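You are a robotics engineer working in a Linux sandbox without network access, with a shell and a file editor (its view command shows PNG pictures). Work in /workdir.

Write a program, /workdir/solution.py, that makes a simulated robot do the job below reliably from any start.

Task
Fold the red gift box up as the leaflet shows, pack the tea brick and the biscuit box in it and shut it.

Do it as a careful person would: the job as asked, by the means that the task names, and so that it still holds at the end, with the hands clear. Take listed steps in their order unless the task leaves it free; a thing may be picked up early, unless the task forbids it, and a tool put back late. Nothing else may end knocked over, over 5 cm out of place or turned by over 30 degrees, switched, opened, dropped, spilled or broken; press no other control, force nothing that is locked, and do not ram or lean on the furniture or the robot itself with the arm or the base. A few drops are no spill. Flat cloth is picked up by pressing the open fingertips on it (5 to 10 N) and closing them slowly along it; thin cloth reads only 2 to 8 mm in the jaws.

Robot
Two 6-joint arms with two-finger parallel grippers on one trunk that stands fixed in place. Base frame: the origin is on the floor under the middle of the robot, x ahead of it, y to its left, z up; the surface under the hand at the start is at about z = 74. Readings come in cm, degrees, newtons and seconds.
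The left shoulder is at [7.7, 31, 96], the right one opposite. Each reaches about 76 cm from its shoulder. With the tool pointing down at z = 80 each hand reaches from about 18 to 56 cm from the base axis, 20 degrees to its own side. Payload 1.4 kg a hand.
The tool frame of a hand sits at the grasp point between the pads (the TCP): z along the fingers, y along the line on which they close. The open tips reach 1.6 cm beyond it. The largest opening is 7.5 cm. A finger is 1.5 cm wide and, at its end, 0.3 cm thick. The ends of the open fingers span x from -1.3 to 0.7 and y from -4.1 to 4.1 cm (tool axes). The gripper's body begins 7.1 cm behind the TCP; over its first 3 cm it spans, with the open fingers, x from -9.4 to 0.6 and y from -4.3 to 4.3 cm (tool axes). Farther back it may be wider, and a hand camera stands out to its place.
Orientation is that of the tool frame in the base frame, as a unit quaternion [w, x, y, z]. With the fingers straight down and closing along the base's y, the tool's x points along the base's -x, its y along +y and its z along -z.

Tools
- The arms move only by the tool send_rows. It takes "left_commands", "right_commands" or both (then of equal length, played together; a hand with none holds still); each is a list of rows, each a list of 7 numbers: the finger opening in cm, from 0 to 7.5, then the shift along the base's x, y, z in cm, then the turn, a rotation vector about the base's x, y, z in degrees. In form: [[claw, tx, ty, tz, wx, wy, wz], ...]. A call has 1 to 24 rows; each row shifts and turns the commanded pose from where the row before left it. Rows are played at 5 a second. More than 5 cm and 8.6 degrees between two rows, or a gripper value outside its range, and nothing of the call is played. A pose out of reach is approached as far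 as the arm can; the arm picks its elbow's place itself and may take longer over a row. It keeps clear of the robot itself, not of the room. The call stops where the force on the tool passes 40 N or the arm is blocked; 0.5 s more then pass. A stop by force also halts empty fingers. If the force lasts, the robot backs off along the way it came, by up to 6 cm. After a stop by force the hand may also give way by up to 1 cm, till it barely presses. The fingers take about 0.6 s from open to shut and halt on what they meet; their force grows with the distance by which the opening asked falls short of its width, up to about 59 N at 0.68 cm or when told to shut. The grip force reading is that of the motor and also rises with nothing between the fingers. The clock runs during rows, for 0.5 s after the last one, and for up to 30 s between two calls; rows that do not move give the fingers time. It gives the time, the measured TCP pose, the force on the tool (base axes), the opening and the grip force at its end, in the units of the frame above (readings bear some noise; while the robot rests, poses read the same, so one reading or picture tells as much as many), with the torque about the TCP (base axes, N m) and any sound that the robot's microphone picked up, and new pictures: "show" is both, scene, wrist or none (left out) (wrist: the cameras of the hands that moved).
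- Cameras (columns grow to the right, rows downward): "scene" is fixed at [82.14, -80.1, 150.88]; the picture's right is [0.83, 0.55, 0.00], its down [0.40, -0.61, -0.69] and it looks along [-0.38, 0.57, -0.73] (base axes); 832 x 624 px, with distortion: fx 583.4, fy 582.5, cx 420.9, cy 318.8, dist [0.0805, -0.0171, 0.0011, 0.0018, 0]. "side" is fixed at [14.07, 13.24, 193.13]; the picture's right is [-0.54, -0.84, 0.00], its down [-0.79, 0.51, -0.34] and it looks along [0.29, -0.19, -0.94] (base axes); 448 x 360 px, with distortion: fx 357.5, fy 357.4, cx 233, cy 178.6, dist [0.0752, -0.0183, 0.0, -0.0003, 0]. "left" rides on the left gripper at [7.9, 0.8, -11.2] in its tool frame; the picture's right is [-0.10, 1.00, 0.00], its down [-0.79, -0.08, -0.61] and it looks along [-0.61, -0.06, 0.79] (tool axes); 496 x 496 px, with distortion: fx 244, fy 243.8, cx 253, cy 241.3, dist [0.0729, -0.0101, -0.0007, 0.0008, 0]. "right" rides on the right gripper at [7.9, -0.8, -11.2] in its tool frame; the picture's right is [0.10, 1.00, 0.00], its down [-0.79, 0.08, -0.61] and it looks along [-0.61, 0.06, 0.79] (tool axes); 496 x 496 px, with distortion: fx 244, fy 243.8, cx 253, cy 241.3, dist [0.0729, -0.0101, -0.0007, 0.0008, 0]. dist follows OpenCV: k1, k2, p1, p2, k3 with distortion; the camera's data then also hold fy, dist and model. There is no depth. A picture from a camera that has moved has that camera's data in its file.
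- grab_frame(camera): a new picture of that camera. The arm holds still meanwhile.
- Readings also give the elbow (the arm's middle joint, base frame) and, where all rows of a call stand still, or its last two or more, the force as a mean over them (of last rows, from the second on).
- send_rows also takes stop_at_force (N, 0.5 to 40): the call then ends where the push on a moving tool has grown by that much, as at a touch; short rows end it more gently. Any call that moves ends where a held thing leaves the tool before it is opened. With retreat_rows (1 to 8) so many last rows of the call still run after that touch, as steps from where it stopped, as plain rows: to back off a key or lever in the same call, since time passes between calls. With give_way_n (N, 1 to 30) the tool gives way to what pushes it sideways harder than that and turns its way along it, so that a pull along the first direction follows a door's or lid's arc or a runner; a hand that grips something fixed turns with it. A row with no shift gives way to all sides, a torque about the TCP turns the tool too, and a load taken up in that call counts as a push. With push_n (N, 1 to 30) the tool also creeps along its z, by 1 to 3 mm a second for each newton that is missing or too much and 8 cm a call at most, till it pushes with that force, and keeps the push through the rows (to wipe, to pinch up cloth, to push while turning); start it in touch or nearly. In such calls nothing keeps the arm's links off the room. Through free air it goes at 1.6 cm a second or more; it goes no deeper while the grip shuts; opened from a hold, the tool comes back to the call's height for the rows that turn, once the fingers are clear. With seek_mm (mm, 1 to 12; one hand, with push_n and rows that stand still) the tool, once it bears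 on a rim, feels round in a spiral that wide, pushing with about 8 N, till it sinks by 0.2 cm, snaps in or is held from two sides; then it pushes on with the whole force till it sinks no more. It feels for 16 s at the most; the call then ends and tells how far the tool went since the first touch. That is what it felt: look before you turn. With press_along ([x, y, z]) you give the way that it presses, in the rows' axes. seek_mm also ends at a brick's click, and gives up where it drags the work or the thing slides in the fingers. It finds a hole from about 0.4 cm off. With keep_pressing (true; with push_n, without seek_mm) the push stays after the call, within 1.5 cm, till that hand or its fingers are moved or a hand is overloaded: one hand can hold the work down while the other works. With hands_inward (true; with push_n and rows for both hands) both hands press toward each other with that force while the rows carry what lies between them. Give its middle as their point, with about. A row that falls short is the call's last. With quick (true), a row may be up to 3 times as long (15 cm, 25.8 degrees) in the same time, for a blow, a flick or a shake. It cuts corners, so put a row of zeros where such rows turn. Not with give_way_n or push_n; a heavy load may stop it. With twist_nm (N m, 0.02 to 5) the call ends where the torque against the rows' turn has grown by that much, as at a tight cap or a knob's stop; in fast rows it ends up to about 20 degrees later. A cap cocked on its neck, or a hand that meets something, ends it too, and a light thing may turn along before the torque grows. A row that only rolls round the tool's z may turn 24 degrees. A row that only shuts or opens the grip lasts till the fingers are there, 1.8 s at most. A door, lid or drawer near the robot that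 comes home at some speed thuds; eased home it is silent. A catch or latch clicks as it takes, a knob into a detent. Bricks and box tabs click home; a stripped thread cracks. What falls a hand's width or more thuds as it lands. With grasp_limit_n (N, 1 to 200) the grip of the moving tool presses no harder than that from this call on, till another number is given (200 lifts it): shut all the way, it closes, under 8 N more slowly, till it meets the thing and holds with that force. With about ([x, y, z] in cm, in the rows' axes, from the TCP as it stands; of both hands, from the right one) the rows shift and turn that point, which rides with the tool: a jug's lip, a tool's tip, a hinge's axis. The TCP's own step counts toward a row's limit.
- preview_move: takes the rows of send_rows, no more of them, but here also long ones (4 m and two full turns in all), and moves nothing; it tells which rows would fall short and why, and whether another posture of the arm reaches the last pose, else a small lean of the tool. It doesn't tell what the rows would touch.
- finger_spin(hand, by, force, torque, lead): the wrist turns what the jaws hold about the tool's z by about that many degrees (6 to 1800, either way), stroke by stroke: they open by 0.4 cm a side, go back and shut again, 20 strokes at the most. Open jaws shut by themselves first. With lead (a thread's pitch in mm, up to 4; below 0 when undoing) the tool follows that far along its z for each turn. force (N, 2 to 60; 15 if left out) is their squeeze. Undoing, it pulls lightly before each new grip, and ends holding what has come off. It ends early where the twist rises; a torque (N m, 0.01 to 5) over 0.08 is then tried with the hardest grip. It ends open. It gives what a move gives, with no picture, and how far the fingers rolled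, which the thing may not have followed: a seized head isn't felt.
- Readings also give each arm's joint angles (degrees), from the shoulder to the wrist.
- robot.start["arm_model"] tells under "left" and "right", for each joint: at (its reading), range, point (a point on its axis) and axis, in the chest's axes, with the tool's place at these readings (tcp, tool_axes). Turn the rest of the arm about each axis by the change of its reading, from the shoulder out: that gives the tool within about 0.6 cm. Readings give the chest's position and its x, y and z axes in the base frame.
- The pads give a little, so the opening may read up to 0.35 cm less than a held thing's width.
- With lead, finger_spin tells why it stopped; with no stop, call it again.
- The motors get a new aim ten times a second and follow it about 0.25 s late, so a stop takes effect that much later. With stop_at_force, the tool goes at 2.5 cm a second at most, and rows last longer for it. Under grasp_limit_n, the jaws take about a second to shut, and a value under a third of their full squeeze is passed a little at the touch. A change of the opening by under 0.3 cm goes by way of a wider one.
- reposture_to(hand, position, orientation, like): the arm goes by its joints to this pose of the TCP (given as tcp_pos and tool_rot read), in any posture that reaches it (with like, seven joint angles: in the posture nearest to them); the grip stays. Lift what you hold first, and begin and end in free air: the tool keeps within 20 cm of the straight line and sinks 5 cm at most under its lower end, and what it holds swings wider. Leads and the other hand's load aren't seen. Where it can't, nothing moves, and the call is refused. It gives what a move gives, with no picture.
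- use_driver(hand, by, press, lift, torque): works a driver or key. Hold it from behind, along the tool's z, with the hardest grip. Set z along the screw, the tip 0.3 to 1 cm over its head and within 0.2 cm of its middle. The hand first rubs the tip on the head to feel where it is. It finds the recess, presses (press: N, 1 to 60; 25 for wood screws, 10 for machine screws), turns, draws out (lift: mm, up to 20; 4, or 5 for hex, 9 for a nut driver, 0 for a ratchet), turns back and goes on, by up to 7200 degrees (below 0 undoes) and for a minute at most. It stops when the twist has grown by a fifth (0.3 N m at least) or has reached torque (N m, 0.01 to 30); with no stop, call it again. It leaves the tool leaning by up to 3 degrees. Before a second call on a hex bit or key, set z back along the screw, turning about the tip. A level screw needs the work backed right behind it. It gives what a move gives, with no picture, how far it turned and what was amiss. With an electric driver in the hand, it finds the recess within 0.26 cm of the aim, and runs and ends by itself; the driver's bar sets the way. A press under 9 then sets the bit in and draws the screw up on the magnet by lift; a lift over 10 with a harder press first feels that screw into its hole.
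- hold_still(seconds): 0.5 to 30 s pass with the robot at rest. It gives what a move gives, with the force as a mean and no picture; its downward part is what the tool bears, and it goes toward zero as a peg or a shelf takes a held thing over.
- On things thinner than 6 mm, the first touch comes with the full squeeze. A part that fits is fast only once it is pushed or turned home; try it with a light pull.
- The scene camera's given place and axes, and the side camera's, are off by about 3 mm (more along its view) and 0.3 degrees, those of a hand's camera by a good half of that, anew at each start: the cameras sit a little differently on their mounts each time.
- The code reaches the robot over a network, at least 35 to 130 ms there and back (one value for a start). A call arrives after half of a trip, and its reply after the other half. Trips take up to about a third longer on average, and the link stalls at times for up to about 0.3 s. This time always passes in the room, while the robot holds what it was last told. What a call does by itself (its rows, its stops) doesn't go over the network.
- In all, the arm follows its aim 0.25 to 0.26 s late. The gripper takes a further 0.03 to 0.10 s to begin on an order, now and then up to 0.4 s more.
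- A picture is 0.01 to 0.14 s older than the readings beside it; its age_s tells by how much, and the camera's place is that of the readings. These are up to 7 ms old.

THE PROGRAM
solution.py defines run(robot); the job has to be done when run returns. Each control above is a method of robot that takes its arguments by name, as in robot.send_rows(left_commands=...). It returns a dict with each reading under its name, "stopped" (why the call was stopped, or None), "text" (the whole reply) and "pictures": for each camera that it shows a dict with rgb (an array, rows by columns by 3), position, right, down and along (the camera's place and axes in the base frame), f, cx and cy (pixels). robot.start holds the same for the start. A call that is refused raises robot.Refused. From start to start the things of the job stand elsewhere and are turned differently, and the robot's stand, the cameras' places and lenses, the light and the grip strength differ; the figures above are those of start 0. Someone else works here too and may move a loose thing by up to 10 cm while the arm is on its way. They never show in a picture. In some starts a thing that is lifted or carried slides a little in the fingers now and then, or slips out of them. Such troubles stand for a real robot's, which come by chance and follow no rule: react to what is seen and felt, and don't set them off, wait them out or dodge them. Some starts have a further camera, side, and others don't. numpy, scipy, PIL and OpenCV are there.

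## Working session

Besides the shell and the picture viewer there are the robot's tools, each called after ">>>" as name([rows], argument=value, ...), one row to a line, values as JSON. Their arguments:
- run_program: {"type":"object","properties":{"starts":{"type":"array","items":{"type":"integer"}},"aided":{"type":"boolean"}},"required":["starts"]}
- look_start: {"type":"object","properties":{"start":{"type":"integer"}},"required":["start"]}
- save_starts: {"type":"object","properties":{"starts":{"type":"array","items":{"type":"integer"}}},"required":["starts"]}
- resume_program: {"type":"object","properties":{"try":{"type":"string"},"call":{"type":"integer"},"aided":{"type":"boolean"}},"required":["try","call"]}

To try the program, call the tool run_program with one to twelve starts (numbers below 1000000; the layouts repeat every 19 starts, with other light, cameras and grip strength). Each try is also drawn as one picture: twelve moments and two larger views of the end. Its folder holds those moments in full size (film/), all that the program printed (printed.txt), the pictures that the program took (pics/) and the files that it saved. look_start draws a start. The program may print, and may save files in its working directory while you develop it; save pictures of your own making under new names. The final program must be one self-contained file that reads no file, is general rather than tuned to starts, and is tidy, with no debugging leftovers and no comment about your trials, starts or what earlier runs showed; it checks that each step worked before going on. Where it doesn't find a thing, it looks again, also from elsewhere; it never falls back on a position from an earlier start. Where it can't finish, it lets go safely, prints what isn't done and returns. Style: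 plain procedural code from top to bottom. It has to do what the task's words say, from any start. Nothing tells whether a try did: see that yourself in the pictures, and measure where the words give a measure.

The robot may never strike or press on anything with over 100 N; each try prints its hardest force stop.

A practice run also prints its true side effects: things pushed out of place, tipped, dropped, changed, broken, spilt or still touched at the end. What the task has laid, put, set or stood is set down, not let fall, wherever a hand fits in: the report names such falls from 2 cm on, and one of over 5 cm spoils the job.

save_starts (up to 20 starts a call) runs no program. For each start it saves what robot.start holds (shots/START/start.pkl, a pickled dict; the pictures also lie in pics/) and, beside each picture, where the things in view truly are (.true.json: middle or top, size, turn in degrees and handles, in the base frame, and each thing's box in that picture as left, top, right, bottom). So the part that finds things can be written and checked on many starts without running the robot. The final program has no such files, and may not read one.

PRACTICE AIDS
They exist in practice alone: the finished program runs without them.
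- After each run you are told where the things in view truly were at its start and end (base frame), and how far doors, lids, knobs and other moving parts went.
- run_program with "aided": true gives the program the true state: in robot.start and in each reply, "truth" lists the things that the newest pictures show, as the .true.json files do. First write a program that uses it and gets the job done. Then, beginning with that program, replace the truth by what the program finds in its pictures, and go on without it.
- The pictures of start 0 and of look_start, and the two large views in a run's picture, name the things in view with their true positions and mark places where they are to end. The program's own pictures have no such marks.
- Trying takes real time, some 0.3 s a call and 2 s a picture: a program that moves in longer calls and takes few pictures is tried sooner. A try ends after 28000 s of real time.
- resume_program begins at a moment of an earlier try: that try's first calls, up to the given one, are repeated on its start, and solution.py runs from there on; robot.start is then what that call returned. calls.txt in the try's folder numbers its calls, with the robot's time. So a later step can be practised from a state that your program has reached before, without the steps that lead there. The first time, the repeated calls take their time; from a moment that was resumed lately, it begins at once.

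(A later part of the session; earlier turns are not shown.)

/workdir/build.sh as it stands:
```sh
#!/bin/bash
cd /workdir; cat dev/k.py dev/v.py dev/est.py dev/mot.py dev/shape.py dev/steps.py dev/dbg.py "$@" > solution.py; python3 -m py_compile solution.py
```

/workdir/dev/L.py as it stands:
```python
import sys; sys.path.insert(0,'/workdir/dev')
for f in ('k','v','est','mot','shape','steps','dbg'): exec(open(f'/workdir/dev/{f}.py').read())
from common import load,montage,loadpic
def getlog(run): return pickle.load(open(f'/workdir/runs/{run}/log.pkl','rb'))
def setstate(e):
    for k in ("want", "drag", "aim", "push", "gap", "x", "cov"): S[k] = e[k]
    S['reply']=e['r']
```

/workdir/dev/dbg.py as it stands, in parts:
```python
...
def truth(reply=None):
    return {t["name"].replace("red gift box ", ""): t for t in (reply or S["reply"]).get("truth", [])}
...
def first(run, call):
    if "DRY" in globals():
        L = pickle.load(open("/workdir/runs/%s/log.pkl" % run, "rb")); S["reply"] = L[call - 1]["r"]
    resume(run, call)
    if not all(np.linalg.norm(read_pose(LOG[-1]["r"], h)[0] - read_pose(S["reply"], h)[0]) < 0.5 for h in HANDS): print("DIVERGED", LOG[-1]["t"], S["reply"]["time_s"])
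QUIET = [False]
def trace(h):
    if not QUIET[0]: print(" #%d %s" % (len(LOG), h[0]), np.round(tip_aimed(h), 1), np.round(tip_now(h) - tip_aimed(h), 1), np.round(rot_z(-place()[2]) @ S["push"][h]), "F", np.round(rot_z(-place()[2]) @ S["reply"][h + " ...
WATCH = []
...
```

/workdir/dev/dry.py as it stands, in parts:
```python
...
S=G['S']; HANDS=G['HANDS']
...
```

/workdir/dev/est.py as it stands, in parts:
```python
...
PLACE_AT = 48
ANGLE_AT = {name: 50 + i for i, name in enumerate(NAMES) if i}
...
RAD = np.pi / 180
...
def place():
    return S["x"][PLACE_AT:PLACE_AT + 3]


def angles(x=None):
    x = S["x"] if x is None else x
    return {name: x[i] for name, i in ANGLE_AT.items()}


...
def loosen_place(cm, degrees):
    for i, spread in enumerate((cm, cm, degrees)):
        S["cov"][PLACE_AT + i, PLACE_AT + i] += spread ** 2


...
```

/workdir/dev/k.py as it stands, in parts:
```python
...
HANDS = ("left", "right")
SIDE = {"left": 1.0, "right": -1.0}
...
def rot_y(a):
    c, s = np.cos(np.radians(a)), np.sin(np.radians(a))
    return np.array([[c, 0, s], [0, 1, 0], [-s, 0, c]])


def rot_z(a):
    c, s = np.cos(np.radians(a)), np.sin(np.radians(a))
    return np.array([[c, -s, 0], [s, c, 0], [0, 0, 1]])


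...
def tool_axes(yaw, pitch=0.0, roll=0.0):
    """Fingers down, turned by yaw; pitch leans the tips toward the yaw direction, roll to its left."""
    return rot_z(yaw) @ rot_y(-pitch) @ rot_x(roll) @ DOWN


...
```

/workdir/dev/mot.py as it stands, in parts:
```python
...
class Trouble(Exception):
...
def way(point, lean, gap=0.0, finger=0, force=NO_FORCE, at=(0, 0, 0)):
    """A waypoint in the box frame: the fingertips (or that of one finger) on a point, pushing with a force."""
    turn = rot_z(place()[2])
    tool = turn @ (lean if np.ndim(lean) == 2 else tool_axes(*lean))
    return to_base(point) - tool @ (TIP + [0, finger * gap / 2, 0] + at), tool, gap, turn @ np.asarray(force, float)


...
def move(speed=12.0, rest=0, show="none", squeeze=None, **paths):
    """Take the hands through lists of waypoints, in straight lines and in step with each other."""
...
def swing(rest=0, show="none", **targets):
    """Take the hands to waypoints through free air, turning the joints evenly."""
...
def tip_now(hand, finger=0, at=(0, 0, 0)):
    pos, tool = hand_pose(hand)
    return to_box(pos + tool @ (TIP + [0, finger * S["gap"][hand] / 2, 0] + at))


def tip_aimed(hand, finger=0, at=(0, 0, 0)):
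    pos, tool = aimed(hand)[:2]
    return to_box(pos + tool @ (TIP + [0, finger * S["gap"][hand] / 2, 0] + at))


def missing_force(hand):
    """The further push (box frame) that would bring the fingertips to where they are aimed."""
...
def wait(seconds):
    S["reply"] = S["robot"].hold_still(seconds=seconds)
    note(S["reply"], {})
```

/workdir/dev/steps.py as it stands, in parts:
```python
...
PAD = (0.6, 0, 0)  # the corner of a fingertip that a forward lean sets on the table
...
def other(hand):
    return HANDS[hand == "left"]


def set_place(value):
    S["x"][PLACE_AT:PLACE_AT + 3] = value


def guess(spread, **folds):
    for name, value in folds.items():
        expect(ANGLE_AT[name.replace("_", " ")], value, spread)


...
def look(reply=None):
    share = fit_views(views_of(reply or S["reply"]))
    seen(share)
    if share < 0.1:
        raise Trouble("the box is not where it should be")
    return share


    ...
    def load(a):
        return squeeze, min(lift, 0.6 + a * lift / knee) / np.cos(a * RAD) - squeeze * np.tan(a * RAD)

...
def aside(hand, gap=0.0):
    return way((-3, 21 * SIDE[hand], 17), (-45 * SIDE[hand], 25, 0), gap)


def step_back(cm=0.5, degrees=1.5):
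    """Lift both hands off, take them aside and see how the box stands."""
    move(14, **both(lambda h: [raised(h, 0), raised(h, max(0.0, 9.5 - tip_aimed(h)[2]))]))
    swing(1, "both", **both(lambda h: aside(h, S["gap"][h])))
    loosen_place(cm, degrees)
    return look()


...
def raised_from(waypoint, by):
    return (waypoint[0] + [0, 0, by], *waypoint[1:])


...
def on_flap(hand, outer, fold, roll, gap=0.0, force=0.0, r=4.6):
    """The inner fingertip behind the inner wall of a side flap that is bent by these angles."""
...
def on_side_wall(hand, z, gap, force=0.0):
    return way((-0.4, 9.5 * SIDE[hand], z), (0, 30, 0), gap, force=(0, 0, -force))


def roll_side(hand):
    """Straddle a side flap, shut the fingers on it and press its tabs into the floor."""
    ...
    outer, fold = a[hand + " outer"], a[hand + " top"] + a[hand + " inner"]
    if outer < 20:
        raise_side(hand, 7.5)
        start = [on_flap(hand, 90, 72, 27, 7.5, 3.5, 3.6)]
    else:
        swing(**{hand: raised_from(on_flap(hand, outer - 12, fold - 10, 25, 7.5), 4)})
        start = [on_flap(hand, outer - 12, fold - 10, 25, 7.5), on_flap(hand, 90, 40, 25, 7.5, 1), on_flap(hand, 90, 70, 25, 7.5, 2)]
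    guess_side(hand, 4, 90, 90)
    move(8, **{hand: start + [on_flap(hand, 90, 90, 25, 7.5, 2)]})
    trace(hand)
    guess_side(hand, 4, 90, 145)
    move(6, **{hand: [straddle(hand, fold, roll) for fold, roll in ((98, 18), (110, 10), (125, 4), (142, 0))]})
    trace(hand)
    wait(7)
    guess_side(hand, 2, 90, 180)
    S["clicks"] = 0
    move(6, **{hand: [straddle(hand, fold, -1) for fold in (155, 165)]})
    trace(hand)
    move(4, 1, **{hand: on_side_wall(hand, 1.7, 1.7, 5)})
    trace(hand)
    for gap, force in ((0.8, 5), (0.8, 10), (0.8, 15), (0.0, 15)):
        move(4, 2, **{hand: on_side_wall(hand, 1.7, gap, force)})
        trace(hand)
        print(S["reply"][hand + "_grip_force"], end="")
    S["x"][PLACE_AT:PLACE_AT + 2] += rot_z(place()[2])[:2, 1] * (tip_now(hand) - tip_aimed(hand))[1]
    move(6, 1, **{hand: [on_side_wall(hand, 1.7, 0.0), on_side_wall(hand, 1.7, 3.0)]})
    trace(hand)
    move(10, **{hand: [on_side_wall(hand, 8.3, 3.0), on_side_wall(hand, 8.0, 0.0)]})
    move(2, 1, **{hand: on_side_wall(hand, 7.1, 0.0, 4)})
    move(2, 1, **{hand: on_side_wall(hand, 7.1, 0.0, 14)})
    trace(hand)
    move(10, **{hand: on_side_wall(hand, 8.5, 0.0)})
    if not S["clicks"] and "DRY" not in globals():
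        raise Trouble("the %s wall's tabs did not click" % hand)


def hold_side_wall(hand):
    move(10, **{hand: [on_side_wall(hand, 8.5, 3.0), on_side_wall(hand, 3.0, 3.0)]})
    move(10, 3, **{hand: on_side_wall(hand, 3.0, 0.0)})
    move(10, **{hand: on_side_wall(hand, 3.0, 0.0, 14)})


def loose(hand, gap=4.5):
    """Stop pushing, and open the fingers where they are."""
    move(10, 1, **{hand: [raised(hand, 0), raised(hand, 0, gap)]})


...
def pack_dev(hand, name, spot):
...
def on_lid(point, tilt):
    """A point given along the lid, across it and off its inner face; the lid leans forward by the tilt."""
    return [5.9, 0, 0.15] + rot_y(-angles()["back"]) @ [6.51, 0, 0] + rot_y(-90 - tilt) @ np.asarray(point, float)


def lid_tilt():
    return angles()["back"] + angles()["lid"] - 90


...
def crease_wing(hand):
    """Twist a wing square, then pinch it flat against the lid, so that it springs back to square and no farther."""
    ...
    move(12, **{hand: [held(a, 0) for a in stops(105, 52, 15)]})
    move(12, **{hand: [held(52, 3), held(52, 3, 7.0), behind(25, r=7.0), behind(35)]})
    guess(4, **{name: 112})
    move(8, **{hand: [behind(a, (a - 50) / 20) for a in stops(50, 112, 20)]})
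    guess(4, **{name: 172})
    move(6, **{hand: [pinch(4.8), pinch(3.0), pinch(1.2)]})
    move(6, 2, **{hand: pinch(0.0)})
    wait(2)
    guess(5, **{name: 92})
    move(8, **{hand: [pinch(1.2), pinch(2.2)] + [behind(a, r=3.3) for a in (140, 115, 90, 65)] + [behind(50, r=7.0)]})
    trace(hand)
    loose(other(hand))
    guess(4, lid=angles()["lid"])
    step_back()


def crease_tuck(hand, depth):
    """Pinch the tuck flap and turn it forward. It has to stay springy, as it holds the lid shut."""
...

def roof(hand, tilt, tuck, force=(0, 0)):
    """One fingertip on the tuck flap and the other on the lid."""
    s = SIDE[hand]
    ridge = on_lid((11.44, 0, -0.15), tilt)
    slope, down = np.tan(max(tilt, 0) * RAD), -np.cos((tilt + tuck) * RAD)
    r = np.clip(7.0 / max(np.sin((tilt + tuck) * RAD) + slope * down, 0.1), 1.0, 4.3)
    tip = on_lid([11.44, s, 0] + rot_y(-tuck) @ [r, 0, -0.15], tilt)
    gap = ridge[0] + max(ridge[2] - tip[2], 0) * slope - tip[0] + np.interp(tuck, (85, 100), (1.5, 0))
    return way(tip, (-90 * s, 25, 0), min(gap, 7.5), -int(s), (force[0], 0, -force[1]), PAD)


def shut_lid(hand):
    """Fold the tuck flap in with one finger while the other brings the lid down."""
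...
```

```bash
cd /workdir
python3 - <<'E'
s=open('dev/steps.py').read()
a=s.index('    move(4, 1, **{hand: on_side_wall(hand, 1.7, 1.7, 5)})')
b=s.index('def hold_side_wall')
s=s[:a]+'''    move(4, 1, **{hand: on_side_wall(hand, 1.7, 1.7, 5)})
    for _ in range(3):
        move(4, 1, **{hand: on_side_wall(hand, 1.7, 0.8, 5)})
        move(4, 2, **{hand: on_side_wall(hand, 1.7, 0.8, 15)})
        trace(hand)
        S["x"][PLACE_AT:PLACE_AT + 2] += rot_z(place()[2])[:2, 1] * (tip_now(hand) - tip_aimed(hand))[1]
        move(4, 1, **{hand: [on_side_wall(hand, 1.7, 0.8, 3), on_side_wall(hand, 1.7, 1.3, 3)]})
        trace(hand)
        move(10, **{hand: [on_side_wall(hand, 1.7, 3.0), on_side_wall(hand, 8.3, 3.0), on_side_wall(hand, 8.0, 0.0)]})
        move(2, 1, **{hand: on_side_wall(hand, 7.1, 0.0, 4)})
        move(2, 1, **{hand: on_side_wall(hand, 7.1, 0.0, 14)})
        trace(hand)
        move(10, **{hand: on_side_wall(hand, 8.5, 0.0)})
        if S["clicks"] or "DRY" in globals():
            return
        move(10, **{hand: [on_side_wall(hand, 8.5, 4.0), on_side_wall(hand, 1.7, 4.0)]})
    raise Trouble("the %s wall's tabs did not click" % hand)


'''+s[b:]
s=s.replace('''    move(8, **{hand: start + [on_flap(hand, 90, 90, 25, 7.5, 2)]})
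    trace(hand)''','''    move(8, **{hand: start + [on_flap(hand, 90, 90, 25, 7.5, 2)]})''')
s=s.replace('''for fold in (155, 165)]})
    trace(hand)''','''for fold in (155, 165)]})''')
open('dev/steps.py','w').write(s)
E
cat > dev/e.py <<'E'
def main():
    first('048_start11',190)
    WATCH[:]=['Ro','Rt','Ri']
    roll_side('right'); hold_side_wall('right')
    loose('left',4); move(10,left=way((-1,9.5,10),(0,40,0),4)); swing(1,'both',left=aside('left')); loosen_place(.4,1); guess(2,back=87); look()
    WATCH[:]=['B','Lo','Lt','Li']
    roll_side('left'); loose('right'); guess(3,back=85); step_back()
    pack_dev('left','tea brick',(0.6,3.0)); pack_dev('right','biscuit box',(0.55,-3.4)); step_back()
    WATCH[:]=['F','B','lid','tuck','Lw','Rw']
    for h in HANDS: crease_wing(h)
    crease_tuck('right',100)
    shut_lid('left')
E
./build.sh dev/e.py && python3 dev/dry.py 11 | tail -20
```

```text
dry calls 127 time 655
```

>>> resume_program(try="048_start11", call=190, aided=true)

```text
start 11: the program ran to its end; ended at 674 s after 134 calls; force stops 0; side effects: gift box lid is still touched; gift box flap is still touched; gift box does not stay where it was left; biscuit box does not stay where it was left; tea brick does not stay where it was left; picture: runs/053_start11/film.png
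truly, at the start (base frame, cm): red gift box middle [37.1, 5.5, 74.1], turned -77.0 degrees; tea brick middle [39.8, 43.6, 75.0], turned 19.0 degrees; red gift box inside top [37.5, 5.6, 74.3], turned -77.0 degrees; biscuit box middle [48.0, -23.2, 74.9], turned -136.0 degrees; red gift box left inner wall middle [32.4, 25.1, 74.1], turned to 0.0 degrees (shut 90.0, open 0.0); red gift box left wall top middle [33.2, 21.7, 74.1], turned to 0.0 degrees (shut 90.0, open 0.0); red gift box right inner wall middle [41.7, -14.2, 74.1], turned to 0.0 degrees (shut 90.0, open 0.0); red gift box left outer wall middle [34.1, 18.2, 74.1], turned to -0.0 degrees (shut 90.0, open 0.0); red gift box left front ear middle [25.5, 15.2, 74.1], turned to -0.0 degrees (shut 90.0, open 0.0); red gift box right wall top middle [40.9, -10.8, 74.1], turned to 0.0 degrees (shut 90.0, open 0.0); red gift box right front ear middle [31.1, -8.4, 74.1], turned to -0.0 degrees (shut 90.0, open 0.0); red gift box left back ear middle [43.1, 19.4, 74.1], turned to 0.0 degrees (shut 90.0, open 0.0)
truly, at the end (base frame, cm): red gift box middle [33.1, 30.6, 77.7], turned -46.0 degrees; tea brick middle [32.0, 33.4, 79.1], turned 44.0 degrees; biscuit box middle [36.1, 28.1, 78.6], turned -136.0 degrees; red gift box lid middle [37.7, 34.0, 90.5], turned to 2.1 degrees (shut 90.0, open 0.0); red gift box tuck flap middle [35.8, 31.9, 94.9], turned to 115.3 degrees (shut 90.0, open 0.0); red gift box left lid wing middle [30.2, 38.3, 91.0], turned to 99.9 degrees (shut 90.0, open 0.0); red gift box right lid wing middle [41.8, 26.4, 90.0], turned to 98.6 degrees (shut 90.0, open 0.0); red gift box back wall middle [37.5, 34.5, 81.6], turned to 84.0 degrees (shut 90.0, open 0.0); red gift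 box left wall top middle [26.2, 36.7, 84.7], turned to 89.7 degrees (shut 90.0, open 0.0); red gift box right wall top middle [39.5, 23.0, 83.6], turned to 82.2 degrees (shut 90.0, open 0.0); red gift box left back ear middle [28.9, 39.5, 81.9], turned to 89.5 degrees (shut 90.0, open 0.0); red gift box right back ear middle [42.2, 25.9, 80.9], turned to 89.5 degrees (shut 90.0, open 0.0); red gift box left inner wall middle [26.6, 36.7, 81.5], turned to 89.7 degrees (shut 90.0, open 0.0); red gift box right inner wall middle [39.4, 23.7, 80.5], turned to 97.1 degrees (shut 90.0, open 0.0); red gift box front wall middle [28.7, 26.1, 80.3], turned to 89.2 degrees (shut 90.0, open 0.0); red gift box left outer wall middle [26.1, 37.3, 81.5], turned to 89.5 degrees (shut 90.0, open 0.0)
truly, parts that move: red gift box left inner wall turns from 90 (shut) to 0 (open) degrees: 0 at the start, 0 to 107.2 on the way, 89.7 at the end; red gift box left wall top turns from 90 (shut) to 0 (open) degrees: 0 at the start, 0 to 99 on the way, 89.7 at the end; red gift box right inner wall turns from 90 (shut) to 0 (open) degrees: 0 at the start, 0 to 109.2 on the way, 97.1 at the end; red gift box left outer wall turns from 90 (shut) to 0 (open) degrees: -0 at the start, -0 to 90.4 on the way, 89.5 at the end; red gift box left front ear turns from 90 (shut) to 0 (open) degrees: -0 at the start, -0 to 91.2 on the way, 89.5 at the end; red gift box right wall top turns from 90 (shut) to 0 (open) degrees: 0 at the start, 0 to 99 on the way, 82.2 at the end; red gift box right front ear turns from 90 (shut) to 0 (open) degrees: -0 at the start, -0 to 91.9 on the way, 89.5 at the end; red gift box left back ear turns from 90 (shut) to 0 (open) degrees: 0 at the start, 0 to 92.1 on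 the way, 89.5 at the end
94/90 Lo 91/90 Lt 90/88 Li 90/92 RFe 91/90 RBe 95/90 Ro 91/90 Rt 90/81 Ri 90/98
 #269 l [ 5.2 13.3 13. ] [-0.2  0.1 -0.3] [0. 0. 0.] F [ 3.  0. -0.] g7.51 F=88 Lw=100 B=86
#272 look 0.47 [38.8 10.8  0.2] ([38.7, 10.8], 0.0, 0) F 90/? B 87/? LFe 88/90 LBe 94/90 Lo 91/90 Lt 90/88 Li 90/92 Lw 92/100 RFe 91/90 RBe 95/90 Ro 91/90 Rt 90/82 Ri 90/97
 #287 r [  5.4 -13.5  13. ] [-0.5 -0.1 -0.8] [0. 0. 0.] F [ 3.  0. -2.] g7.52 F=88 Rw=99 Lw=100
#290 look 0.40 [39.1 10.9 -0.8] ([39.0, 10.9], -1.0, 0) F 90/? B 87/? LFe 88/90 LBe 94/90 Lo 91/90 Lt 90/88 Li 90/91 Lw 92/100 RFe 91/90 RBe 95/90 Ro 91/90 Rt 90/82 Ri 90/97 Rw 92/99
 #300 r [ 6.7 -3.  17.9] [-0.3 -0.3  0. ] [0. 0. 0.] F [-1. -4.  5.] g0.21 tuck=93 F=89 Rw=99 lid=-1 Lw=100 B=84
#306 look 0.19 [39.3 11.  -1.2] ([39.1, 11.0], -1.0, 0) F 90/? B 87/? tuck 52/? LFe 88/90 LBe 94/90 Lo 91/90 Lt 90/90 Li 90/90 Lw 91/100 RFe 91/90 RBe 95/90 Ro 91/90 Rt 90/82 Ri 90/97 Rw 92/99
 #309 l [ 4.   0.5 18.1] [0.2 0.  0.2] [ 0. -0. -3.] F [ 4. -1.  5.] g5.25 tuck=86 lid=13 B=84 Rw=99 Lw=100 F=89
 #310 l [ 2.4  0.5 16.8] [-0.7  0.1 -0.3] [ 0.  0. -4.] F [ 3. -0.  6.] g4.49 tuck=94 lid=25 B=84 Lw=100 Rw=99 F=89
 #311 l [ 0.7  0.5 15.2] [-0.6  0.1 -0.3] [ 1. -0. -4.] F [ 1. -1.  4.] g4.75 tuck=95 lid=37 B=84 Lw=100 Rw=99 F=89
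 #312 l [-0.5  0.5 13.3] [0.3 0.2 0.1] [ 3. -0. -3.] F [-1. -1.  4.] g5.12 tuck=106 lid=39 Lw=100 B=84 Rw=99 F=89
 #313 l [-1.   0.5 11.3] [0.9 0.1 0.2] [ 3. -0. -4.] F [-1. -0.  4.] g6.14 tuck=115 lid=43 Lw=100 Rw=99 B=84 F=89
 #314 l [-0.9  0.4  9.6] [ 1.7 -0.1  0.5] [ 3. -1. -4.] F [-1.  0.  4.] g7.27 lid=36 tuck=114 Lw=100 Rw=99 B=84 F=89
 #315 l [-0.9  0.4  9. ] [ 1.7 -0.2  0.7] [ 1. -1. -4.] F [ 0. -0.  7.] g7.31 lid=37 tuck=115 Lw=100 Rw=99 B=84 F=89
 #316 l [-1.   0.5  8.5] [ 1.7 -0.3  1. ] [-1. -1. -4.] F [-2.  1. 10.] g7.37 lid=38 tuck=115 Lw=100 Rw=99 B=84 F=89
 #317 l [-1.2  0.6  8.2] [ 1.6 -0.4  1.2] [-3. -1. -6.] F [ 2.  3. 15.] g7.39 lid=39 tuck=115 Lw=100 Rw=99 B=84 F=89
 #318 l [-1.4  0.5  7.7] [ 1.7 -0.3  1.4] [-5. -2. -9.] F [-0.  4. 19.] g7.50 lid=40 tuck=115 Lw=100 Rw=99 B=84 F=89
   let go lid=14 tuck=115 Lw=100 Rw=99 B=85 F=89 
 #320 l [-4.   1.   7.1] [ 5.  -0.4  2. ] [ 0.  0. -6.] F [ 3.  2. 14.] g5.51 lid=62 tuck=115 F=89 Lw=100 B=84 Rw=99
#324 look 0.02 [39.4 10.8 -1.4] ([33.1, 30.6], 44.0, 7) F 90/89 B 87/84 lid 93/2 tuck 90/115 LFe 88/? LBe 94/90 Lo 91/90 Lt 90/90 Li 90/90 Lw 91/100 RFe 91/? RBe 95/90 Ro 91/? Rt 90/82 Ri 90/97 Rw 92/99
TROUBLE the box is not where it should be
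```

```bash
cd /workdir && head -22 runs/053_start11/printed.txt | cut -c1-170; ls runs/053_start11/film; ls runs/053_start11/pics | tail
```

```text
 #193 r [-0.4 -8.   3.5] [-0.1  0.2 -0.1] [ 0.  1. -2.] F [-3. -5.  3.] g3.95 Ri=39 Rt=99 Ro=90
 #199 r [-0.4 -9.5  1.7] [-0.7  0.1 -0.6] [  0.   0. -15.] F [-2.  1. 15.] g0.90 Ro=90 Ri=108 Rt=72
 #200 r [-0.4 -9.5  1.7] [-0.5 -0.  -0.4] [ 0.  0. -3.] F [-1. -1.  0.] g1.28 Ro=90 Ri=100 Rt=80
   ! heard click, click
 #203 r [-0.4 -9.5  7.1] [-0.7 -0.2 -0.5] [  0.   0. -14.] F [-1.  0. 20.] g0.00 Rt=81 Ri=99 Ro=90
#210 look 0.60 [38.2 10.9 -0.4] ([38.3, 10.9], 0.0, 0) F 90/86 B 87/88 LFe 88/91 LBe 94/? Lt 15/? Li 3/12 RFe 91/90 RBe 95/90 Ro 90/90 Rt 90/81 Ri 90/100
 #215 l [-1.2 11.3  7.3] [-0.2 -0.5 -0.4] [ 0. -4. -5.] F [1. 2. 5.] g7.48 Lt=35 Lo=90 Li=31
 #217 l [-0.4  8.   3.5] [-0.3  0.  -0.3] [ 0. -1. -2.] F [-3.  1.  3.] g3.91 Li=43 Lo=90 Lt=99 B=87
   ! heard click, click
 #223 l [-0.4  9.5  1.7] [-0.5  0.1 -0.8] [  0.   0. -15.] F [-0.  1. 15.] g0.95 Lo=90 Li=100 Lt=80
 #224 l [-0.4  9.5  1.7] [-0.7  0.1 -0.8] [ 0.  0. -3.] F [-0. -1.  0.] g1.30 Lo=90 Li=98 Lt=82
 #227 l [-0.4  9.5  7.1] [-0.7 -0.1 -0.1] [  0.   0. -14.] F [-2.  0. 22.] g0.00 Lt=88 Li=92 Lo=90
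#231 look 0.48 [38.4 10.9 -0.5] ([38.4, 10.9], 0.0, 0) F 90/? B 87/? LFe 88/90 LBe 94/90 Lo 90/90 Lt 90/88 Li 90/92 RFe 91/90 RBe 95/90 Ro 90/90 Rt 90/81 Ri 90/98
 #238 l [0.6 3.  1.2] [-0.4  0.1 -0.2] [ 0.  0. -2.] F [-2. -0.  6.] g5.13 Li=92 Lo=90 B=87 Lt=88
tea brick (array([0.68, 2.96, 1.3 ]), -1.0)
 #249 r [ 0.6 -3.4  1.2] [-0.8 -0.4 -0.4] [ 0.  0. -2.] F [-1.  0.  4.] g4.60 B=87 Li=92 Lo=90 Lt=88
biscuit box (array([ 0.53, -3.84,  1.2 ]), 180.0)
#254 look 0.46 [38.5 11.  -0.6] ([38.4, 10.9], 0.0, 0) F 90/? B 87/? LFe 88/90 LBe 94/90 Lo 91/90 Lt 90/88 Li 90/92 RFe 91/90 RBe 95/90 Ro 91/90 Rt 90/81 Ri 90/98
 #269 l [ 5.2 13.3 13. ] [-0.2  0.1 -0.3] [0. 0. 0.] F [ 3.  0. -0.] g7.51 F=88 Lw=100 B=86
#272 look 0.47 [38.8 10.8  0.2] ([38.7, 10.8], 0.0, 0) F 90/? B 87/? LFe 88/90 LBe 94/90 Lo 91/90 Lt 90/88 Li 90/92 Lw 92/100 RFe 91/90 RBe 95/90 Ro 91/90 Rt 90/82 Ri 90/
 #287 r [  5.4 -13.5  13. ] [-0.5 -0.1 -0.8] [0. 0. 0.] F [ 3.  0. -2.] g7.52 F=88 Rw=99 Lw=100
#290 look 0.40 [39.1 10.9 -0.8] ([39.0, 10.9], -1.0, 0) F 90/? B 87/? LFe 88/90 LBe 94/90 Lo 91/90 Lt 90/88 Li 90/91 Lw 92/100 RFe 91/90 RBe 95/90 Ro 91/90 Rt 90/82 Ri 90
00_396s.png
01_397s.png
02_436s.png
03_460s.png
04_476s.png
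05_512s.png
06_523s.png
07_568s.png
08_601s.png
09_608s.png
10_674s.png
11_674s.png
355_right.json
355_right.png
355_scene.json
355_scene.png
373_left.json
373_left.png
373_right.json
373_right.png
373_scene.json
373_scene.png
```

View /workdir/runs/053_start11/film.png

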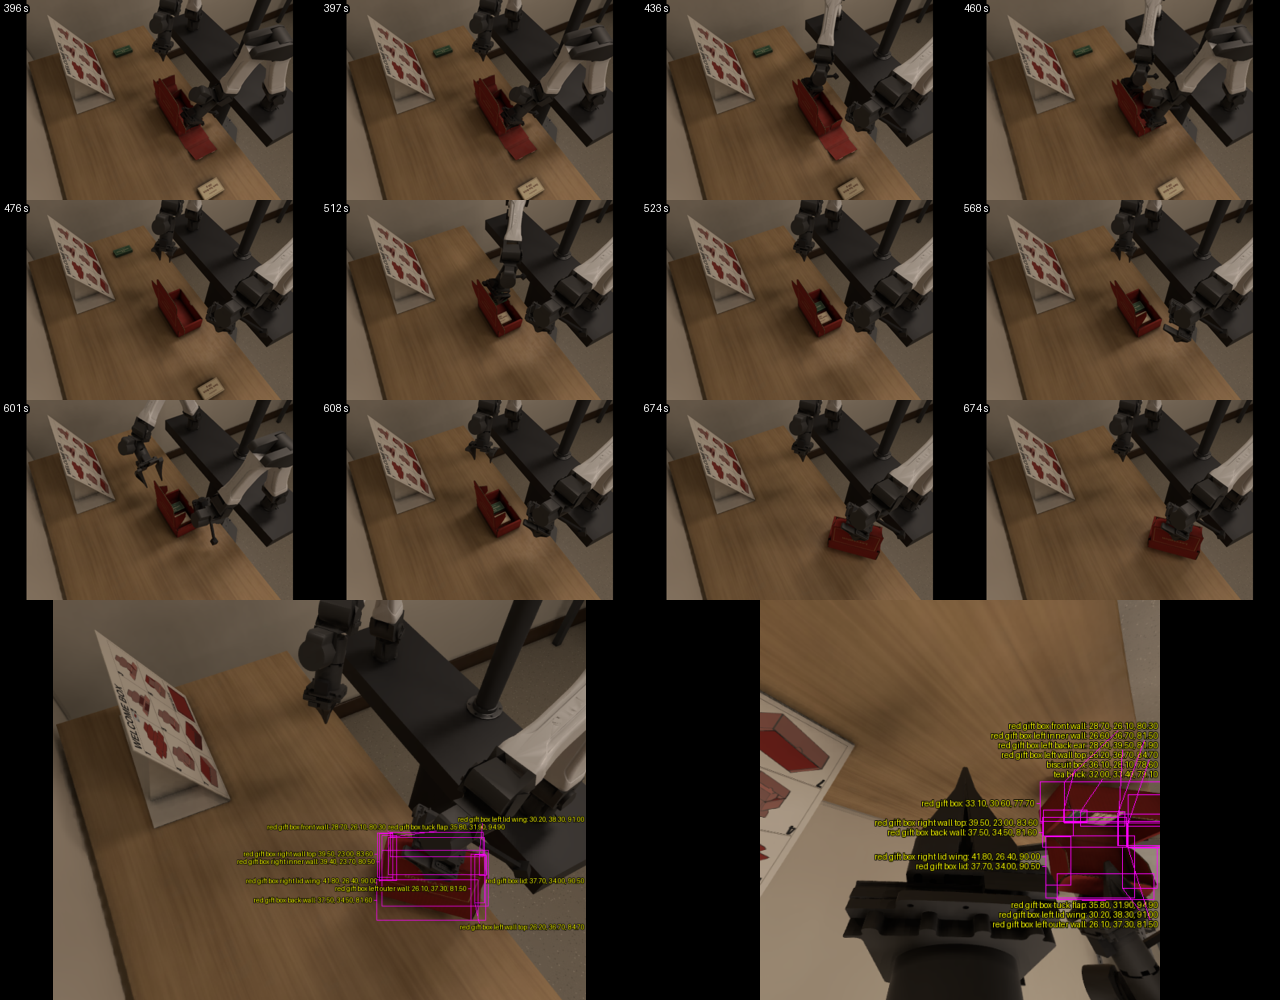

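```bash
cd /workdir
python3 - <<'E'
s=open('dev/steps.py').read()
s=s.replace('''    wait(2)
    guess(5, **{name: 92})''','''    guess(5, **{name: 94})''')
a=s.index('def roof(')
s=s[:a]+'''def roof(hand, tilt, tuck, load=1.0):
    """One fingertip on the tuck flap and the other on the lid, with the push that the two creases take."""
    s, r, lean = SIDE[hand], np.interp(tilt, (55, 70), (4.2, 3.2)), np.interp(tilt, (22, 60), (0, 33))
    tip = on_lid([11.44, s, 0] + rot_y(-tuck) @ [r, 0, -0.15], tilt)
    on_tuck, on_top = rot_y(-90 - tilt - tuck)[:, 2], rot_y(-90 - tilt)[:, 2]
    gap = (on_lid((0, 0, -0.15), tilt) - tip) @ on_top / (rot_y(-lean)[:, 0] @ on_top) + np.interp(tuck, (85, 100), (1.5, 0))
    first = 23 / r
    force = first * on_tuck + max(27 - first * (11.44 * np.cos(tuck * RAD) + r), 0) / 8.3 * on_top
    return way(tip, rot_y(-lean) @ tool_axes(-90 * s, 25, 0), min(gap, 7.5), -int(s), load * force, PAD)


def on_top_of_lid(hand, tilt, lean, force):
    s = SIDE[hand]
    return way(on_lid((8.4, s, -0.15), tilt), rot_y(-lean) @ tool_axes(-90 * s, 25, 0), 6.0, int(s),
               force * rot_y(-90 - tilt)[:, 2], PAD)


def shut_lid(hand):
    """Fold the tuck flap in with one finger while the other brings the lid down; the other hand backs the box."""
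    s, stop, start = SIDE[hand], other(hand), lid_tilt()
    behind = [way((x, -7 * s, z), (0, -8, 42 * s)) for x, z in ((9.0, 9), (9.0, 4.5), (7.1, 4.5))]
    swing(**{stop: behind[0], hand: raised_from(roof(hand, start, angles()["tuck"] - 12, 0), 3)})
    move(8, **{stop: behind[1:], hand: roof(hand, start, angles()["tuck"] - 12, 0)})
    move(8, **{hand: [roof(hand, start + 4, 75, 0.3), roof(hand, start + 8, 92, 0.7)]})
    trace(hand)
    for tilt, tuck in ((12, 101), (28, 103), (42, 106), (52, 109), (61, 110), (70, 110)):
        guess(4, lid=tilt + 90 - angles()["back"], tuck=tuck)
        move(6, **{hand: roof(hand, tilt, tuck)})
        trace(hand)
    move(6, **{hand: [on_top_of_lid(hand, 71, 15, 3), on_top_of_lid(hand, 73, -5, 3)]})
    trace(hand)
    guess(3, lid=180 - angles()["back"], tuck=90)
    move(3, **{hand: on_top_of_lid(hand, 90, -8, 6)})
    trace(hand)
    wait(12)
    move(8, **{stop: behind[1], hand: on_top_of_lid(hand, 80, -8, 0)})
    trace(hand)
    step_back()
'''
open('dev/steps.py','w').write(s)
s=open('dev/e.py').read()
s=s.replace("    WATCH[:]=['Ro','Rt','Ri']\n","    WATCH[:]=['Ro','Rt','Ri']; QUIET[0]=True\n").replace("    shut_lid","    QUIET[0]=False; WATCH[:]=['F','B','lid','tuck']\n    shut_lid")
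open('dev/e.py','w').write(s)
E
./build.sh dev/e.py && python3 dev/dry.py 11 -v | tail -18 | cut -c1-150
cat > /tmp/w1.py <<'E'
exec(open('/workdir/dev/L.py').read())
L=pickle.load(open('/workdir/runs/053_start11/log.pkl','rb'))
for i in range(306,320):
    e=L[i-1]; T=truth(e['r']); setstate(e)
    print(i,T['red gift box']['centre'],T['red gift box']['yaw'],np.round(tip_now('right')-tip_aimed('right'),1),end=' | ')
E
python3 /tmp/w1.py
```

```text
biscuit box (array([  7.31, -53.43,   0.9 ]), -180.0)
#252 look 1.00 [38.2 10.9 -0.5] ([38.2, 10.9], -1.0, 0) F 90/88 B 85/89 LFe 88/91 LBe 94/91 Lo 90/0 Lt 90/4 Li 90/12 RFe 91/? RBe 95/? Ro 90/? Rt 90/1
#269 look 1.00 [38.2 10.9 -0.5] ([38.2, 10.9], -1.0, 0) F 90/88 B 85/89 LFe 88/91 LBe 94/91 Lo 90/0 Lt 90/4 Li 90/12 Lw 94/0 RFe 91/? RBe 95/? Ro 90/?
#286 look 1.00 [38.2 10.9 -0.5] ([38.2, 10.9], -1.0, 0) F 90/88 B 85/89 LFe 88/91 LBe 94/91 Lo 90/0 Lt 90/4 Li 90/12 Lw 94/0 RFe 91/? RBe 95/? Ro 90/?
#302 look 1.00 [38.2 10.9 -0.5] ([38.2, 10.9], -1.0, 0) F 90/88 B 85/89 tuck 52/? LFe 88/91 LBe 94/91 Lo 90/0 Lt 90/4 Li 90/12 Lw 94/0 RFe 91/? RBe 95
 #305 l [ 4.2  0.5 18.1] [-0. -0.  0.] [-0.  0. -4.] F [0. 2. 6.] g5.16 B=89 F=88
 #306 l [ 2.4  0.5 16.6] [ 0.  0. -0.] [ 0.  0. -5.] F [0. 2. 6.] g4.40 B=89 F=88
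 #307 l [ 0.1  0.5 14.6] [-0.  0. -0.] [ 2. -0. -5.] F [0. 2. 6.] g4.64 B=89 F=88
 #308 l [-1.4  0.5 12.6] [ 0.  0. -0.] [ 3. -0. -5.] F [0. 2. 6.] g4.65 B=89 F=88
 #309 l [-2.1  0.5 11. ] [0. 0. 0.] [ 3.  0. -4.] F [0. 2. 6.] g4.64 B=89 F=88
 #310 l [-2.6  0.5  9.8] [-0.  0.  0.] [ 4. -0. -4.] F [0. 2. 6.] g4.27 B=89 F=88
 #311 l [-2.9  0.5  8.7] [-0.  0.  0.] [ 6. -0. -4.] F [0. 2. 6.] g4.02 B=89 F=88
 #312 l [-4.6  0.3  9.7] [ 0. -0.  0.] [-1.  0. -3.] F [0. 2. 6.] g6.00 B=89 F=88
 #313 l [-4.9  0.5  7.5] [ 0. -0.  0.] [-0. -0. -6.] F [0. 2. 6.] g6.00 B=89 F=88
 #315 l [-4.7  0.5  8.9] [-0.  0. -0.] [0. 0. 0.] F [0. 2. 6.] g6.00 B=89 F=88
#317 look 1.00 [38.2 10.9 -0.5] ([38.2, 10.9], -1.0, 0) F 90/88 B 85/89 lid 95/-0 tuck 90/? LFe 88/91 LBe 94/91 Lo 90/0 Lt 90/4 Li 90/12 Lw 94/0 RFe 9

dry calls 124 time 651
306 [39.1, 11.0, 74.1] -91.0 [-0.4 -0.2 -0.6] | 307 [39.2, 11.5, 74.1] -90.0 [-0.5 -0.2 -0.6] | 308 [39.1, 11.5, 74.1] -90.0 [-0.5 -0.4 -1.1] | 309 [39.1, 11.5, 74.1] -90.0 [-0.5 -0.4 -1.1] | 310 [39.1, 11.5, 74.1] -90.0 [-0.5 -0.4 -1.1] | 311 [39.1, 11.5, 74.1] -90.0 [-0.5 -0.4 -1.1] | 312 [39.1, 11.5, 74.1] -91.0 [-0.5 -0.4 -1.1] | 313 [39.1, 11.5, 74.1] -91.0 [-0.5 -0.4 -1.1] | 314 [39.2, 11.5, 74.1] -91.0 [-0.5 -0.4 -1.1] | 315 [39.2, 11.5, 74.1] -91.0 [-0.5 -0.4 -1.1] | 316 [39.2, 11.5, 74.1] -91.0 [-0.5 -0.4 -1.1] | 317 [39.2, 11.5, 74.1] -91.0 [-0.5 -0.4 -1.1] | 318 [39.2, 11.5, 74.1] -91.0 [-0.5 -0.3 -1.1] | 319 [34.3, 11.9, 74.1] -90.0 [-0.5 -0.3 -1.1] | 
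```

```bash
cd /workdir && sed -i 's/behind = \[way((x, -7 \* s, z), (0, -8, 42 \* s)) for x, z in ((9.0, 9), (9.0, 4.5), (7.1, 4.5))\]/behind = [way((x, -y * s, z), (0, -8, 42 * s)) for x, y, z in ((9.0, 16, 9), (9.0, 7, 4.5), (7.1, 7, 4.5))]/' dev/steps.py && ./build.sh dev/e.py && python3 dev/dry.py 11
```

```text
dry calls 124 time 652
```

>>> resume_program(try="048_start11", call=190, aided=true)

```text
start 11: the program ran to its end; ended at 668 s after 128 calls; force stops 0; side effects: none; picture: runs/054_start11/film.png
truly, at the start (base frame, cm): red gift box middle [37.1, 5.5, 74.1], turned -77.0 degrees; tea brick middle [39.8, 43.6, 75.0], turned 19.0 degrees; red gift box inside top [37.5, 5.6, 74.3], turned -77.0 degrees; biscuit box middle [48.0, -23.2, 74.9], turned -136.0 degrees; red gift box left inner wall middle [32.4, 25.1, 74.1], turned to 0.0 degrees (shut 90.0, open 0.0); red gift box left wall top middle [33.2, 21.7, 74.1], turned to 0.0 degrees (shut 90.0, open 0.0); red gift box right inner wall middle [41.7, -14.2, 74.1], turned to 0.0 degrees (shut 90.0, open 0.0); red gift box left outer wall middle [34.1, 18.2, 74.1], turned to -0.0 degrees (shut 90.0, open 0.0); red gift box left front ear middle [25.5, 15.2, 74.1], turned to -0.0 degrees (shut 90.0, open 0.0); red gift box right wall top middle [40.9, -10.8, 74.1], turned to 0.0 degrees (shut 90.0, open 0.0); red gift box right front ear middle [31.1, -8.4, 74.1], turned to -0.0 degrees (shut 90.0, open 0.0); red gift box left back ear middle [43.1, 19.4, 74.1], turned to 0.0 degrees (shut 90.0, open 0.0)
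truly, at the end (base frame, cm): red gift box middle [40.1, 11.0, 74.1], turned -102.0 degrees; tea brick middle [41.1, 13.8, 75.3], turned -11.0 degrees; red gift box inside top [40.5, 11.0, 74.3], turned -102.0 degrees; biscuit box middle [39.7, 7.1, 75.2], turned 168.0 degrees; red gift box right lid wing middle [38.8, 2.5, 82.1], turned to 92.4 degrees (shut 90.0, open 0.0); red gift box right wall top middle [38.2, 1.7, 80.7], turned to 83.5 degrees (shut 90.0, open 0.0); red gift box left wall top middle [42.1, 20.4, 80.6], turned to 91.8 degrees (shut 90.0, open 0.0); red gift box left lid wing middle [42.2, 19.0, 82.1], turned to 100.3 degrees (shut 90.0, open 0.0); red gift box left front ear middle [38.9, 21.0, 77.3], turned to 89.5 degrees (shut 90.0, open 0.0); red gift box right outer wall middle [38.1, 1.4, 77.4], turned to 89.6 degrees (shut 90.0, open 0.0); red gift box right inner wall middle [38.3, 2.1, 77.5], turned to 95.8 degrees (shut 90.0, open 0.0); red gift box right back ear middle [41.7, 1.0, 77.5], turned to 89.5 degrees (shut 90.0, open 0.0); red gift box right front ear middle [35.0, 2.4, 77.3], turned to 89.5 degrees (shut 90.0, open 0.0); red gift box left outer wall middle [42.1, 20.7, 77.4], turned to 89.6 degrees (shut 90.0, open 0.0); red gift box left inner wall middle [42.0, 20.0, 77.4], turned to 87.5 degrees (shut 90.0, open 0.0); red gift box tuck flap middle [34.6, 12.2, 87.8], turned to 28.2 degrees (shut 90.0, open 0.0)
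truly, parts that move: red gift box left inner wall turns from 90 (shut) to 0 (open) degrees: 0 at the start, 0 to 106.7 on the way, 87.5 at the end; red gift box left wall top turns from 90 (shut) to 0 (open) degrees: 0 at the start, 0 to 99.2 on the way, 91.8 at the end; red gift box right inner wall turns from 90 (shut) to 0 (open) degrees: 0 at the start, 0 to 109.7 on the way, 95.8 at the end; red gift box left outer wall turns from 90 (shut) to 0 (open) degrees: -0 at the start, -0 to 90.4 on the way, 89.6 at the end; red gift box left front ear turns from 90 (shut) to 0 (open) degrees: -0 at the start, -0 to 91.2 on the way, 89.5 at the end; red gift box right wall top turns from 90 (shut) to 0 (open) degrees: 0 at the start, 0 to 99.1 on the way, 83.5 at the end; red gift box right front ear turns from 90 (shut) to 0 (open) degrees: -0 at the start, -0 to 91.9 on the way, 89.5 at the end; red gift box left back ear turns from 90 (shut) to 0 (open) degrees: 0 at the start, 0 to 92.1 on the way, 89.5 at the end
   ! heard click, click
#210 look 0.59 [38.1 11.  -0.9] ([38.3, 11.0], -1.0, 0) F 90/86 B 88/89 LFe 88/91 LBe 94/? Lt 15/? Li 3/12 RFe 91/90 RBe 95/90 Ro 90/90 Rt 90/82 Ri 90/98
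   ! heard click, click
#230 look 0.48 [38.3 10.9 -0.9] ([38.3, 10.9], -1.0, 0) F 90/? B 88/? LFe 88/90 LBe 94/90 Lo 91/90 Lt 90/91 Li 90/88 RFe 91/90 RBe 95/90 Ro 90/90 Rt 90/82 Ri 90/97
tea brick (array([0.53, 2.87, 1.3 ]), -2.0)
biscuit box (array([ 0.54, -3.83,  1.2 ]), 179.0)
#253 look 0.47 [38.3 10.9 -0.8] ([38.3, 10.9], -1.0, 0) F 90/? B 88/? LFe 88/90 LBe 94/90 Lo 91/90 Lt 90/91 Li 90/88 RFe 91/90 RBe 95/90 Ro 91/90 Rt 90/82 Ri 90/97
#270 look 0.47 [38.7 10.9 -0.1] ([38.7, 10.8], 0.0, 0) F 90/? B 88/? LFe 88/90 LBe 94/90 Lo 91/90 Lt 90/91 Li 90/88 Lw 94/101 RFe 91/90 RBe 95/90 Ro 91/90 Rt 90/83 Ri 90/96
#287 look 0.44 [38.8 11.  -0.7] ([38.8, 11.0], -1.0, 0) F 90/? B 88/? LFe 88/90 LBe 94/90 Lo 91/90 Lt 90/92 Li 90/88 Lw 94/100 RFe 91/90 RBe 95/90 Ro 91/90 Rt 90/84 Ri 90/96 Rw 94/93
#303 look 0.22 [39.1 11.1 -1.2] ([39.0, 11.1], -1.0, 0) F 90/? B 88/? lid -3/? tuck 52/? LFe 88/90 LBe 94/90 Lo 91/90 Lt 90/92 Li 90/88 Lw 93/100 RFe 91/90 RBe 95/90 Ro 91/90 Rt 90/84 Ri 90/96 Rw 94/92
 #306 l [ 4.1  0.5 18.2] [-0.3 -0.  -0.2] [-0.  0. -4.] F [ 3. -1.  5.] g5.12 tuck=87 lid=15 B=85 F=90
 #307 l [ 2.1  0.5 16.6] [-1.   0.1 -0.7] [ 0. -0. -5.] F [ 2. -1.  4.] g4.38 tuck=94 lid=29 B=85 F=90
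 #308 l [-0.2  0.5 14.6] [-0.9  0.4 -0.9] [ 2.  0. -5.] F [-2. -1.  2.] g4.61 tuck=89 lid=47 B=85 F=90
 #309 l [-1.7  0.5 12.6] [-0.8  0.3 -0.8] [ 3. -0. -5.] F [ 2. -0.  2.] g4.61 tuck=87 lid=60 B=85 F=90
 #310 l [-2.4  0.5 11. ] [-0.5  0.5 -0.7] [ 3. -0. -4.] F [ 1. -0.  2.] g4.61 tuck=83 lid=70 F=90 B=85
 #311 l [-2.9  0.5  9.8] [-0.1  0.7 -0.4] [ 4.  0. -4.] F [ 2. -2.  1.] g4.27 tuck=77 lid=76 F=90 B=85
 #312 l [-3.2  0.5  8.7] [ 0.7  0.7 -0.1] [ 6.  0. -4.] F [-2. -0.  3.] g4.06 tuck=73 F=90 lid=81 B=85
 #313 l [-4.9  0.3  9.8] [-0.4  0.3 -0.6] [-1.  0. -3.] F [-2.  1.  0.] g5.97 tuck=50 F=90 B=85 lid=85
 #314 l [-5.2  0.5  7.5] [-0.2  0.2  0.3] [-0. -0. -6.] F [-4.  1. 11.] g5.92 tuck=16 F=90 B=85 lid=93
 #316 l [-5.   0.5  8.9] [-0.2  0.1 -0.2] [0. 0. 0.] F [-1. -0. -0.] g5.95 tuck=23 F=90 B=85 lid=89
#318 look 0.43 [ 40.1  11.  -11.3] ([40.1, 11.0], -12.0, 0) F 90/? B 88/? lid 92/? tuck 90/28 LFe 88/90 LBe 94/? Lo 91/90 Lt 90/92 Li 90/88 Lw 93/100 RFe 91/90 RBe 95/90 Ro 91/90 Rt 90/84 Ri 90/96 Rw 94/92
```

```bash
cd /workdir && cat > /tmp/w2.py <<'E'
exec(open('/workdir/dev/L.py').read())
for run,a,b in (('053',308,315),('054',304,319)):
  L=pickle.load(open('/workdir/runs/%s_start11/log.pkl'%run,'rb'))
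  for i in range(a,b):
    e=L[i-1]; T=truth(e['r']); setstate(e); S['x']=S['x'].copy()
    F=rot_z(-place()[2])@S['push']['left']+missing_force('left')
    bx=T['red gift box']; set_place([*bx['centre'][:2],bx['yaw']+90]); F=F
    B,l,t=[T[k]['now'] for k in ('back wall','lid','tuck flap')]
    S['x'][ANGLE_AT['back']]=B; tau=B+l-90
    S['gap']={**S['gap'],'left':e['r']['left_finger_gap']}
    H=on_lid((0,0,0),tau); R=on_lid((11.44,0,0),tau)
    p1=tip_now('left',-1,PAD); p2=tip_now('left',1,PAD)
    q1=rot_y(-90-tau-t).T@(p1-R); q2=rot_y(-90-tau).T@(p2-H)
    print(run,i,'box',bx['centre'][:2],bx['yaw']+90,'tau %.0f t %.0f'%(tau,t),'r1 %.1f off %.1f | lever2 %.1f off %.1f'%(q1[0],-q1[2],q2[0],-q2[2]),'F',np.round(F,1),'Mt %.0f Ml %.0f'%(-np.cross(p1-R,F)[1],-np.cross(p1-H,F)[1]),'R',np.round(tip_now('right'),1))
E
python3 /tmp/w2.py
```

```text
053 308 box [39.1, 11.5] 0.0 tau -5 t 46 r1 4.2 off 0.5 | lever2 15.0 off 1.2 F [-0.1  0.1  0.6] Mt -1 Ml 1 R [ 6.6 -8.3  0.9]
053 309 box [39.1, 11.5] 0.0 tau 7 t 86 r1 3.3 off 0.2 | lever2 11.3 off 1.9 F [ 0.4 -0.2 -3.5] Mt 12 Ml 13 R [ 6.6 -8.3  0.9]
053 310 box [39.1, 11.5] 0.0 tau 20 t 94 r1 3.2 off 0.2 | lever2 9.8 off 1.0 F [ 1.  -0.1 -3.7] Mt 12 Ml 16 R [ 6.6 -8.3  0.9]
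053 311 box [39.1, 11.5] 0.0 tau 31 t 95 r1 3.2 off 0.2 | lever2 8.8 off 0.8 F [ 2.1 -0.1 -3.3] Mt 13 Ml 11 R [ 6.6 -8.3  0.9]
053 312 box [39.1, 11.5] -1.0 tau 33 t 106 r1 4.2 off 0.2 | lever2 7.7 off 0.2 F [ 2.2 -0.6 -3.9] Mt 18 Ml 21 R [ 6.7 -8.1  0.9]
053 313 box [39.1, 11.5] -1.0 tau 37 t 115 r1 5.3 off 0.2 | lever2 5.9 off 0.2 F [ 1.6 -0.8 -3.8] Mt 17 Ml 29 R [ 6.7 -8.1  0.9]
053 314 box [39.2, 11.5] -1.0 tau 30 t 114 r1 7.7 off -1.3 | lever2 4.0 off -0.0 F [-0.1 -0.7 -3.6] Mt 12 Ml 34 R [ 6.6 -8.1  0.9]
054 304 box [39.0, 11.1] -1.0 tau -5 t 46 r1 6.2 off 2.5 | lever2 17.9 off 1.5 F [-0.2  0.4  0.8] Mt -1 Ml 2 R [  8.8 -16.1   8.8]
054 305 box [39.0, 11.1] -1.0 tau -5 t 46 r1 4.0 off 0.4 | lever2 14.9 off 1.6 F [-0.1  0.5  0.9] Mt -2 Ml 0 R [ 7.  -7.5  3.7]
054 306 box [39.0, 11.1] -1.0 tau 10 t 87 r1 3.3 off 0.2 | lever2 10.9 off 1.8 F [ 0.2  0.2 -3.3] Mt 11 Ml 15 R [ 7.  -7.5  3.7]
054 307 box [39.0, 11.1] -1.0 tau 24 t 94 r1 3.2 off 0.2 | lever2 9.4 off 0.7 F [ 1.4  0.3 -3.7] Mt 12 Ml 15 R [ 7.  -7.5  3.7]
054 308 box [39.3, 11.2] -2.0 tau 41 t 89 r1 3.1 off 0.2 | lever2 8.8 off 0.5 F [ 2.1  0.  -2.6] Mt 11 Ml 12 R [ 6.9 -7.5  3.7]
054 309 box [39.4, 11.2] -2.0 tau 54 t 87 r1 3.1 off 0.3 | lever2 9.0 off 0.4 F [ 3.1  0.2 -2.9] Mt 13 Ml 19 R [ 6.8 -7.5  3.8]
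054 310 box [39.8, 11.3] -5.0 tau 64 t 83 r1 3.1 off 0.2 | lever2 9.1 off 0.5 F [ 3.2 -0.3 -2.4] Mt 13 Ml 22 R [ 6.9 -7.2  3.8]
054 311 box [40.4, 11.1] -9.0 tau 71 t 77 r1 3.0 off 0.3 | lever2 9.8 off 0.5 F [ 3.2 -0.9 -2.5] Mt 12 Ml 26 R [ 6.8 -6.5  3.7]
054 312 box [40.9, 10.6] -13.0 tau 75 t 73 r1 2.8 off 0.2 | lever2 9.9 off 0.4 F [0.8 0.  0.8] Mt 0 Ml -11 R [ 6.8 -5.6  3.7]
054 313 box [40.2, 10.7] -11.0 tau 80 t 50 r1 3.3 off 3.5 | lever2 10.4 off 0.2 F [-0.8  0.3 -0. ] Mt 1 Ml 2 R [ 7.3 -5.8  3.7]
054 314 box [40.2, 10.7] -11.0 tau 88 t 16 r1 4.3 off 2.0 | lever2 10.3 off 0.1 F [ 0.6 -0.9 -8.2] Mt 38 Ml 131 R [ 7.3 -5.8  3.7]
054 315 box [40.2, 10.7] -11.0 tau 89 t 7 r1 4.5 off 1.4 | lever2 10.3 off 0.1 F [ 0.4 -0.6 -7.3] Mt 34 Ml 117 R [ 7.3 -5.8  3.8]
054 316 box [40.2, 10.7] -11.0 tau 84 t 23 r1 4.1 off 2.3 | lever2 10.2 off 0.3 F [0.1 0.  0.7] Mt -4 Ml -12 R [ 8.4 -5.1  4.2]
054 317 box [40.2, 10.7] -11.0 tau 79 t 24 r1 4.3 off 1.8 | lever2 10.2 off 0.3 F [0.  0.2 0.1] Mt -0 Ml -1 R [ 8.5 -5.3  8.9]Traceback (most recent call last):
  File "/tmp/w2.py", line 8, in <module>
    B,l,t=[T[k]['now'] for k in ('back wall','lid','tuck flap')]
           ~^^^
KeyError: 'back wall'
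```

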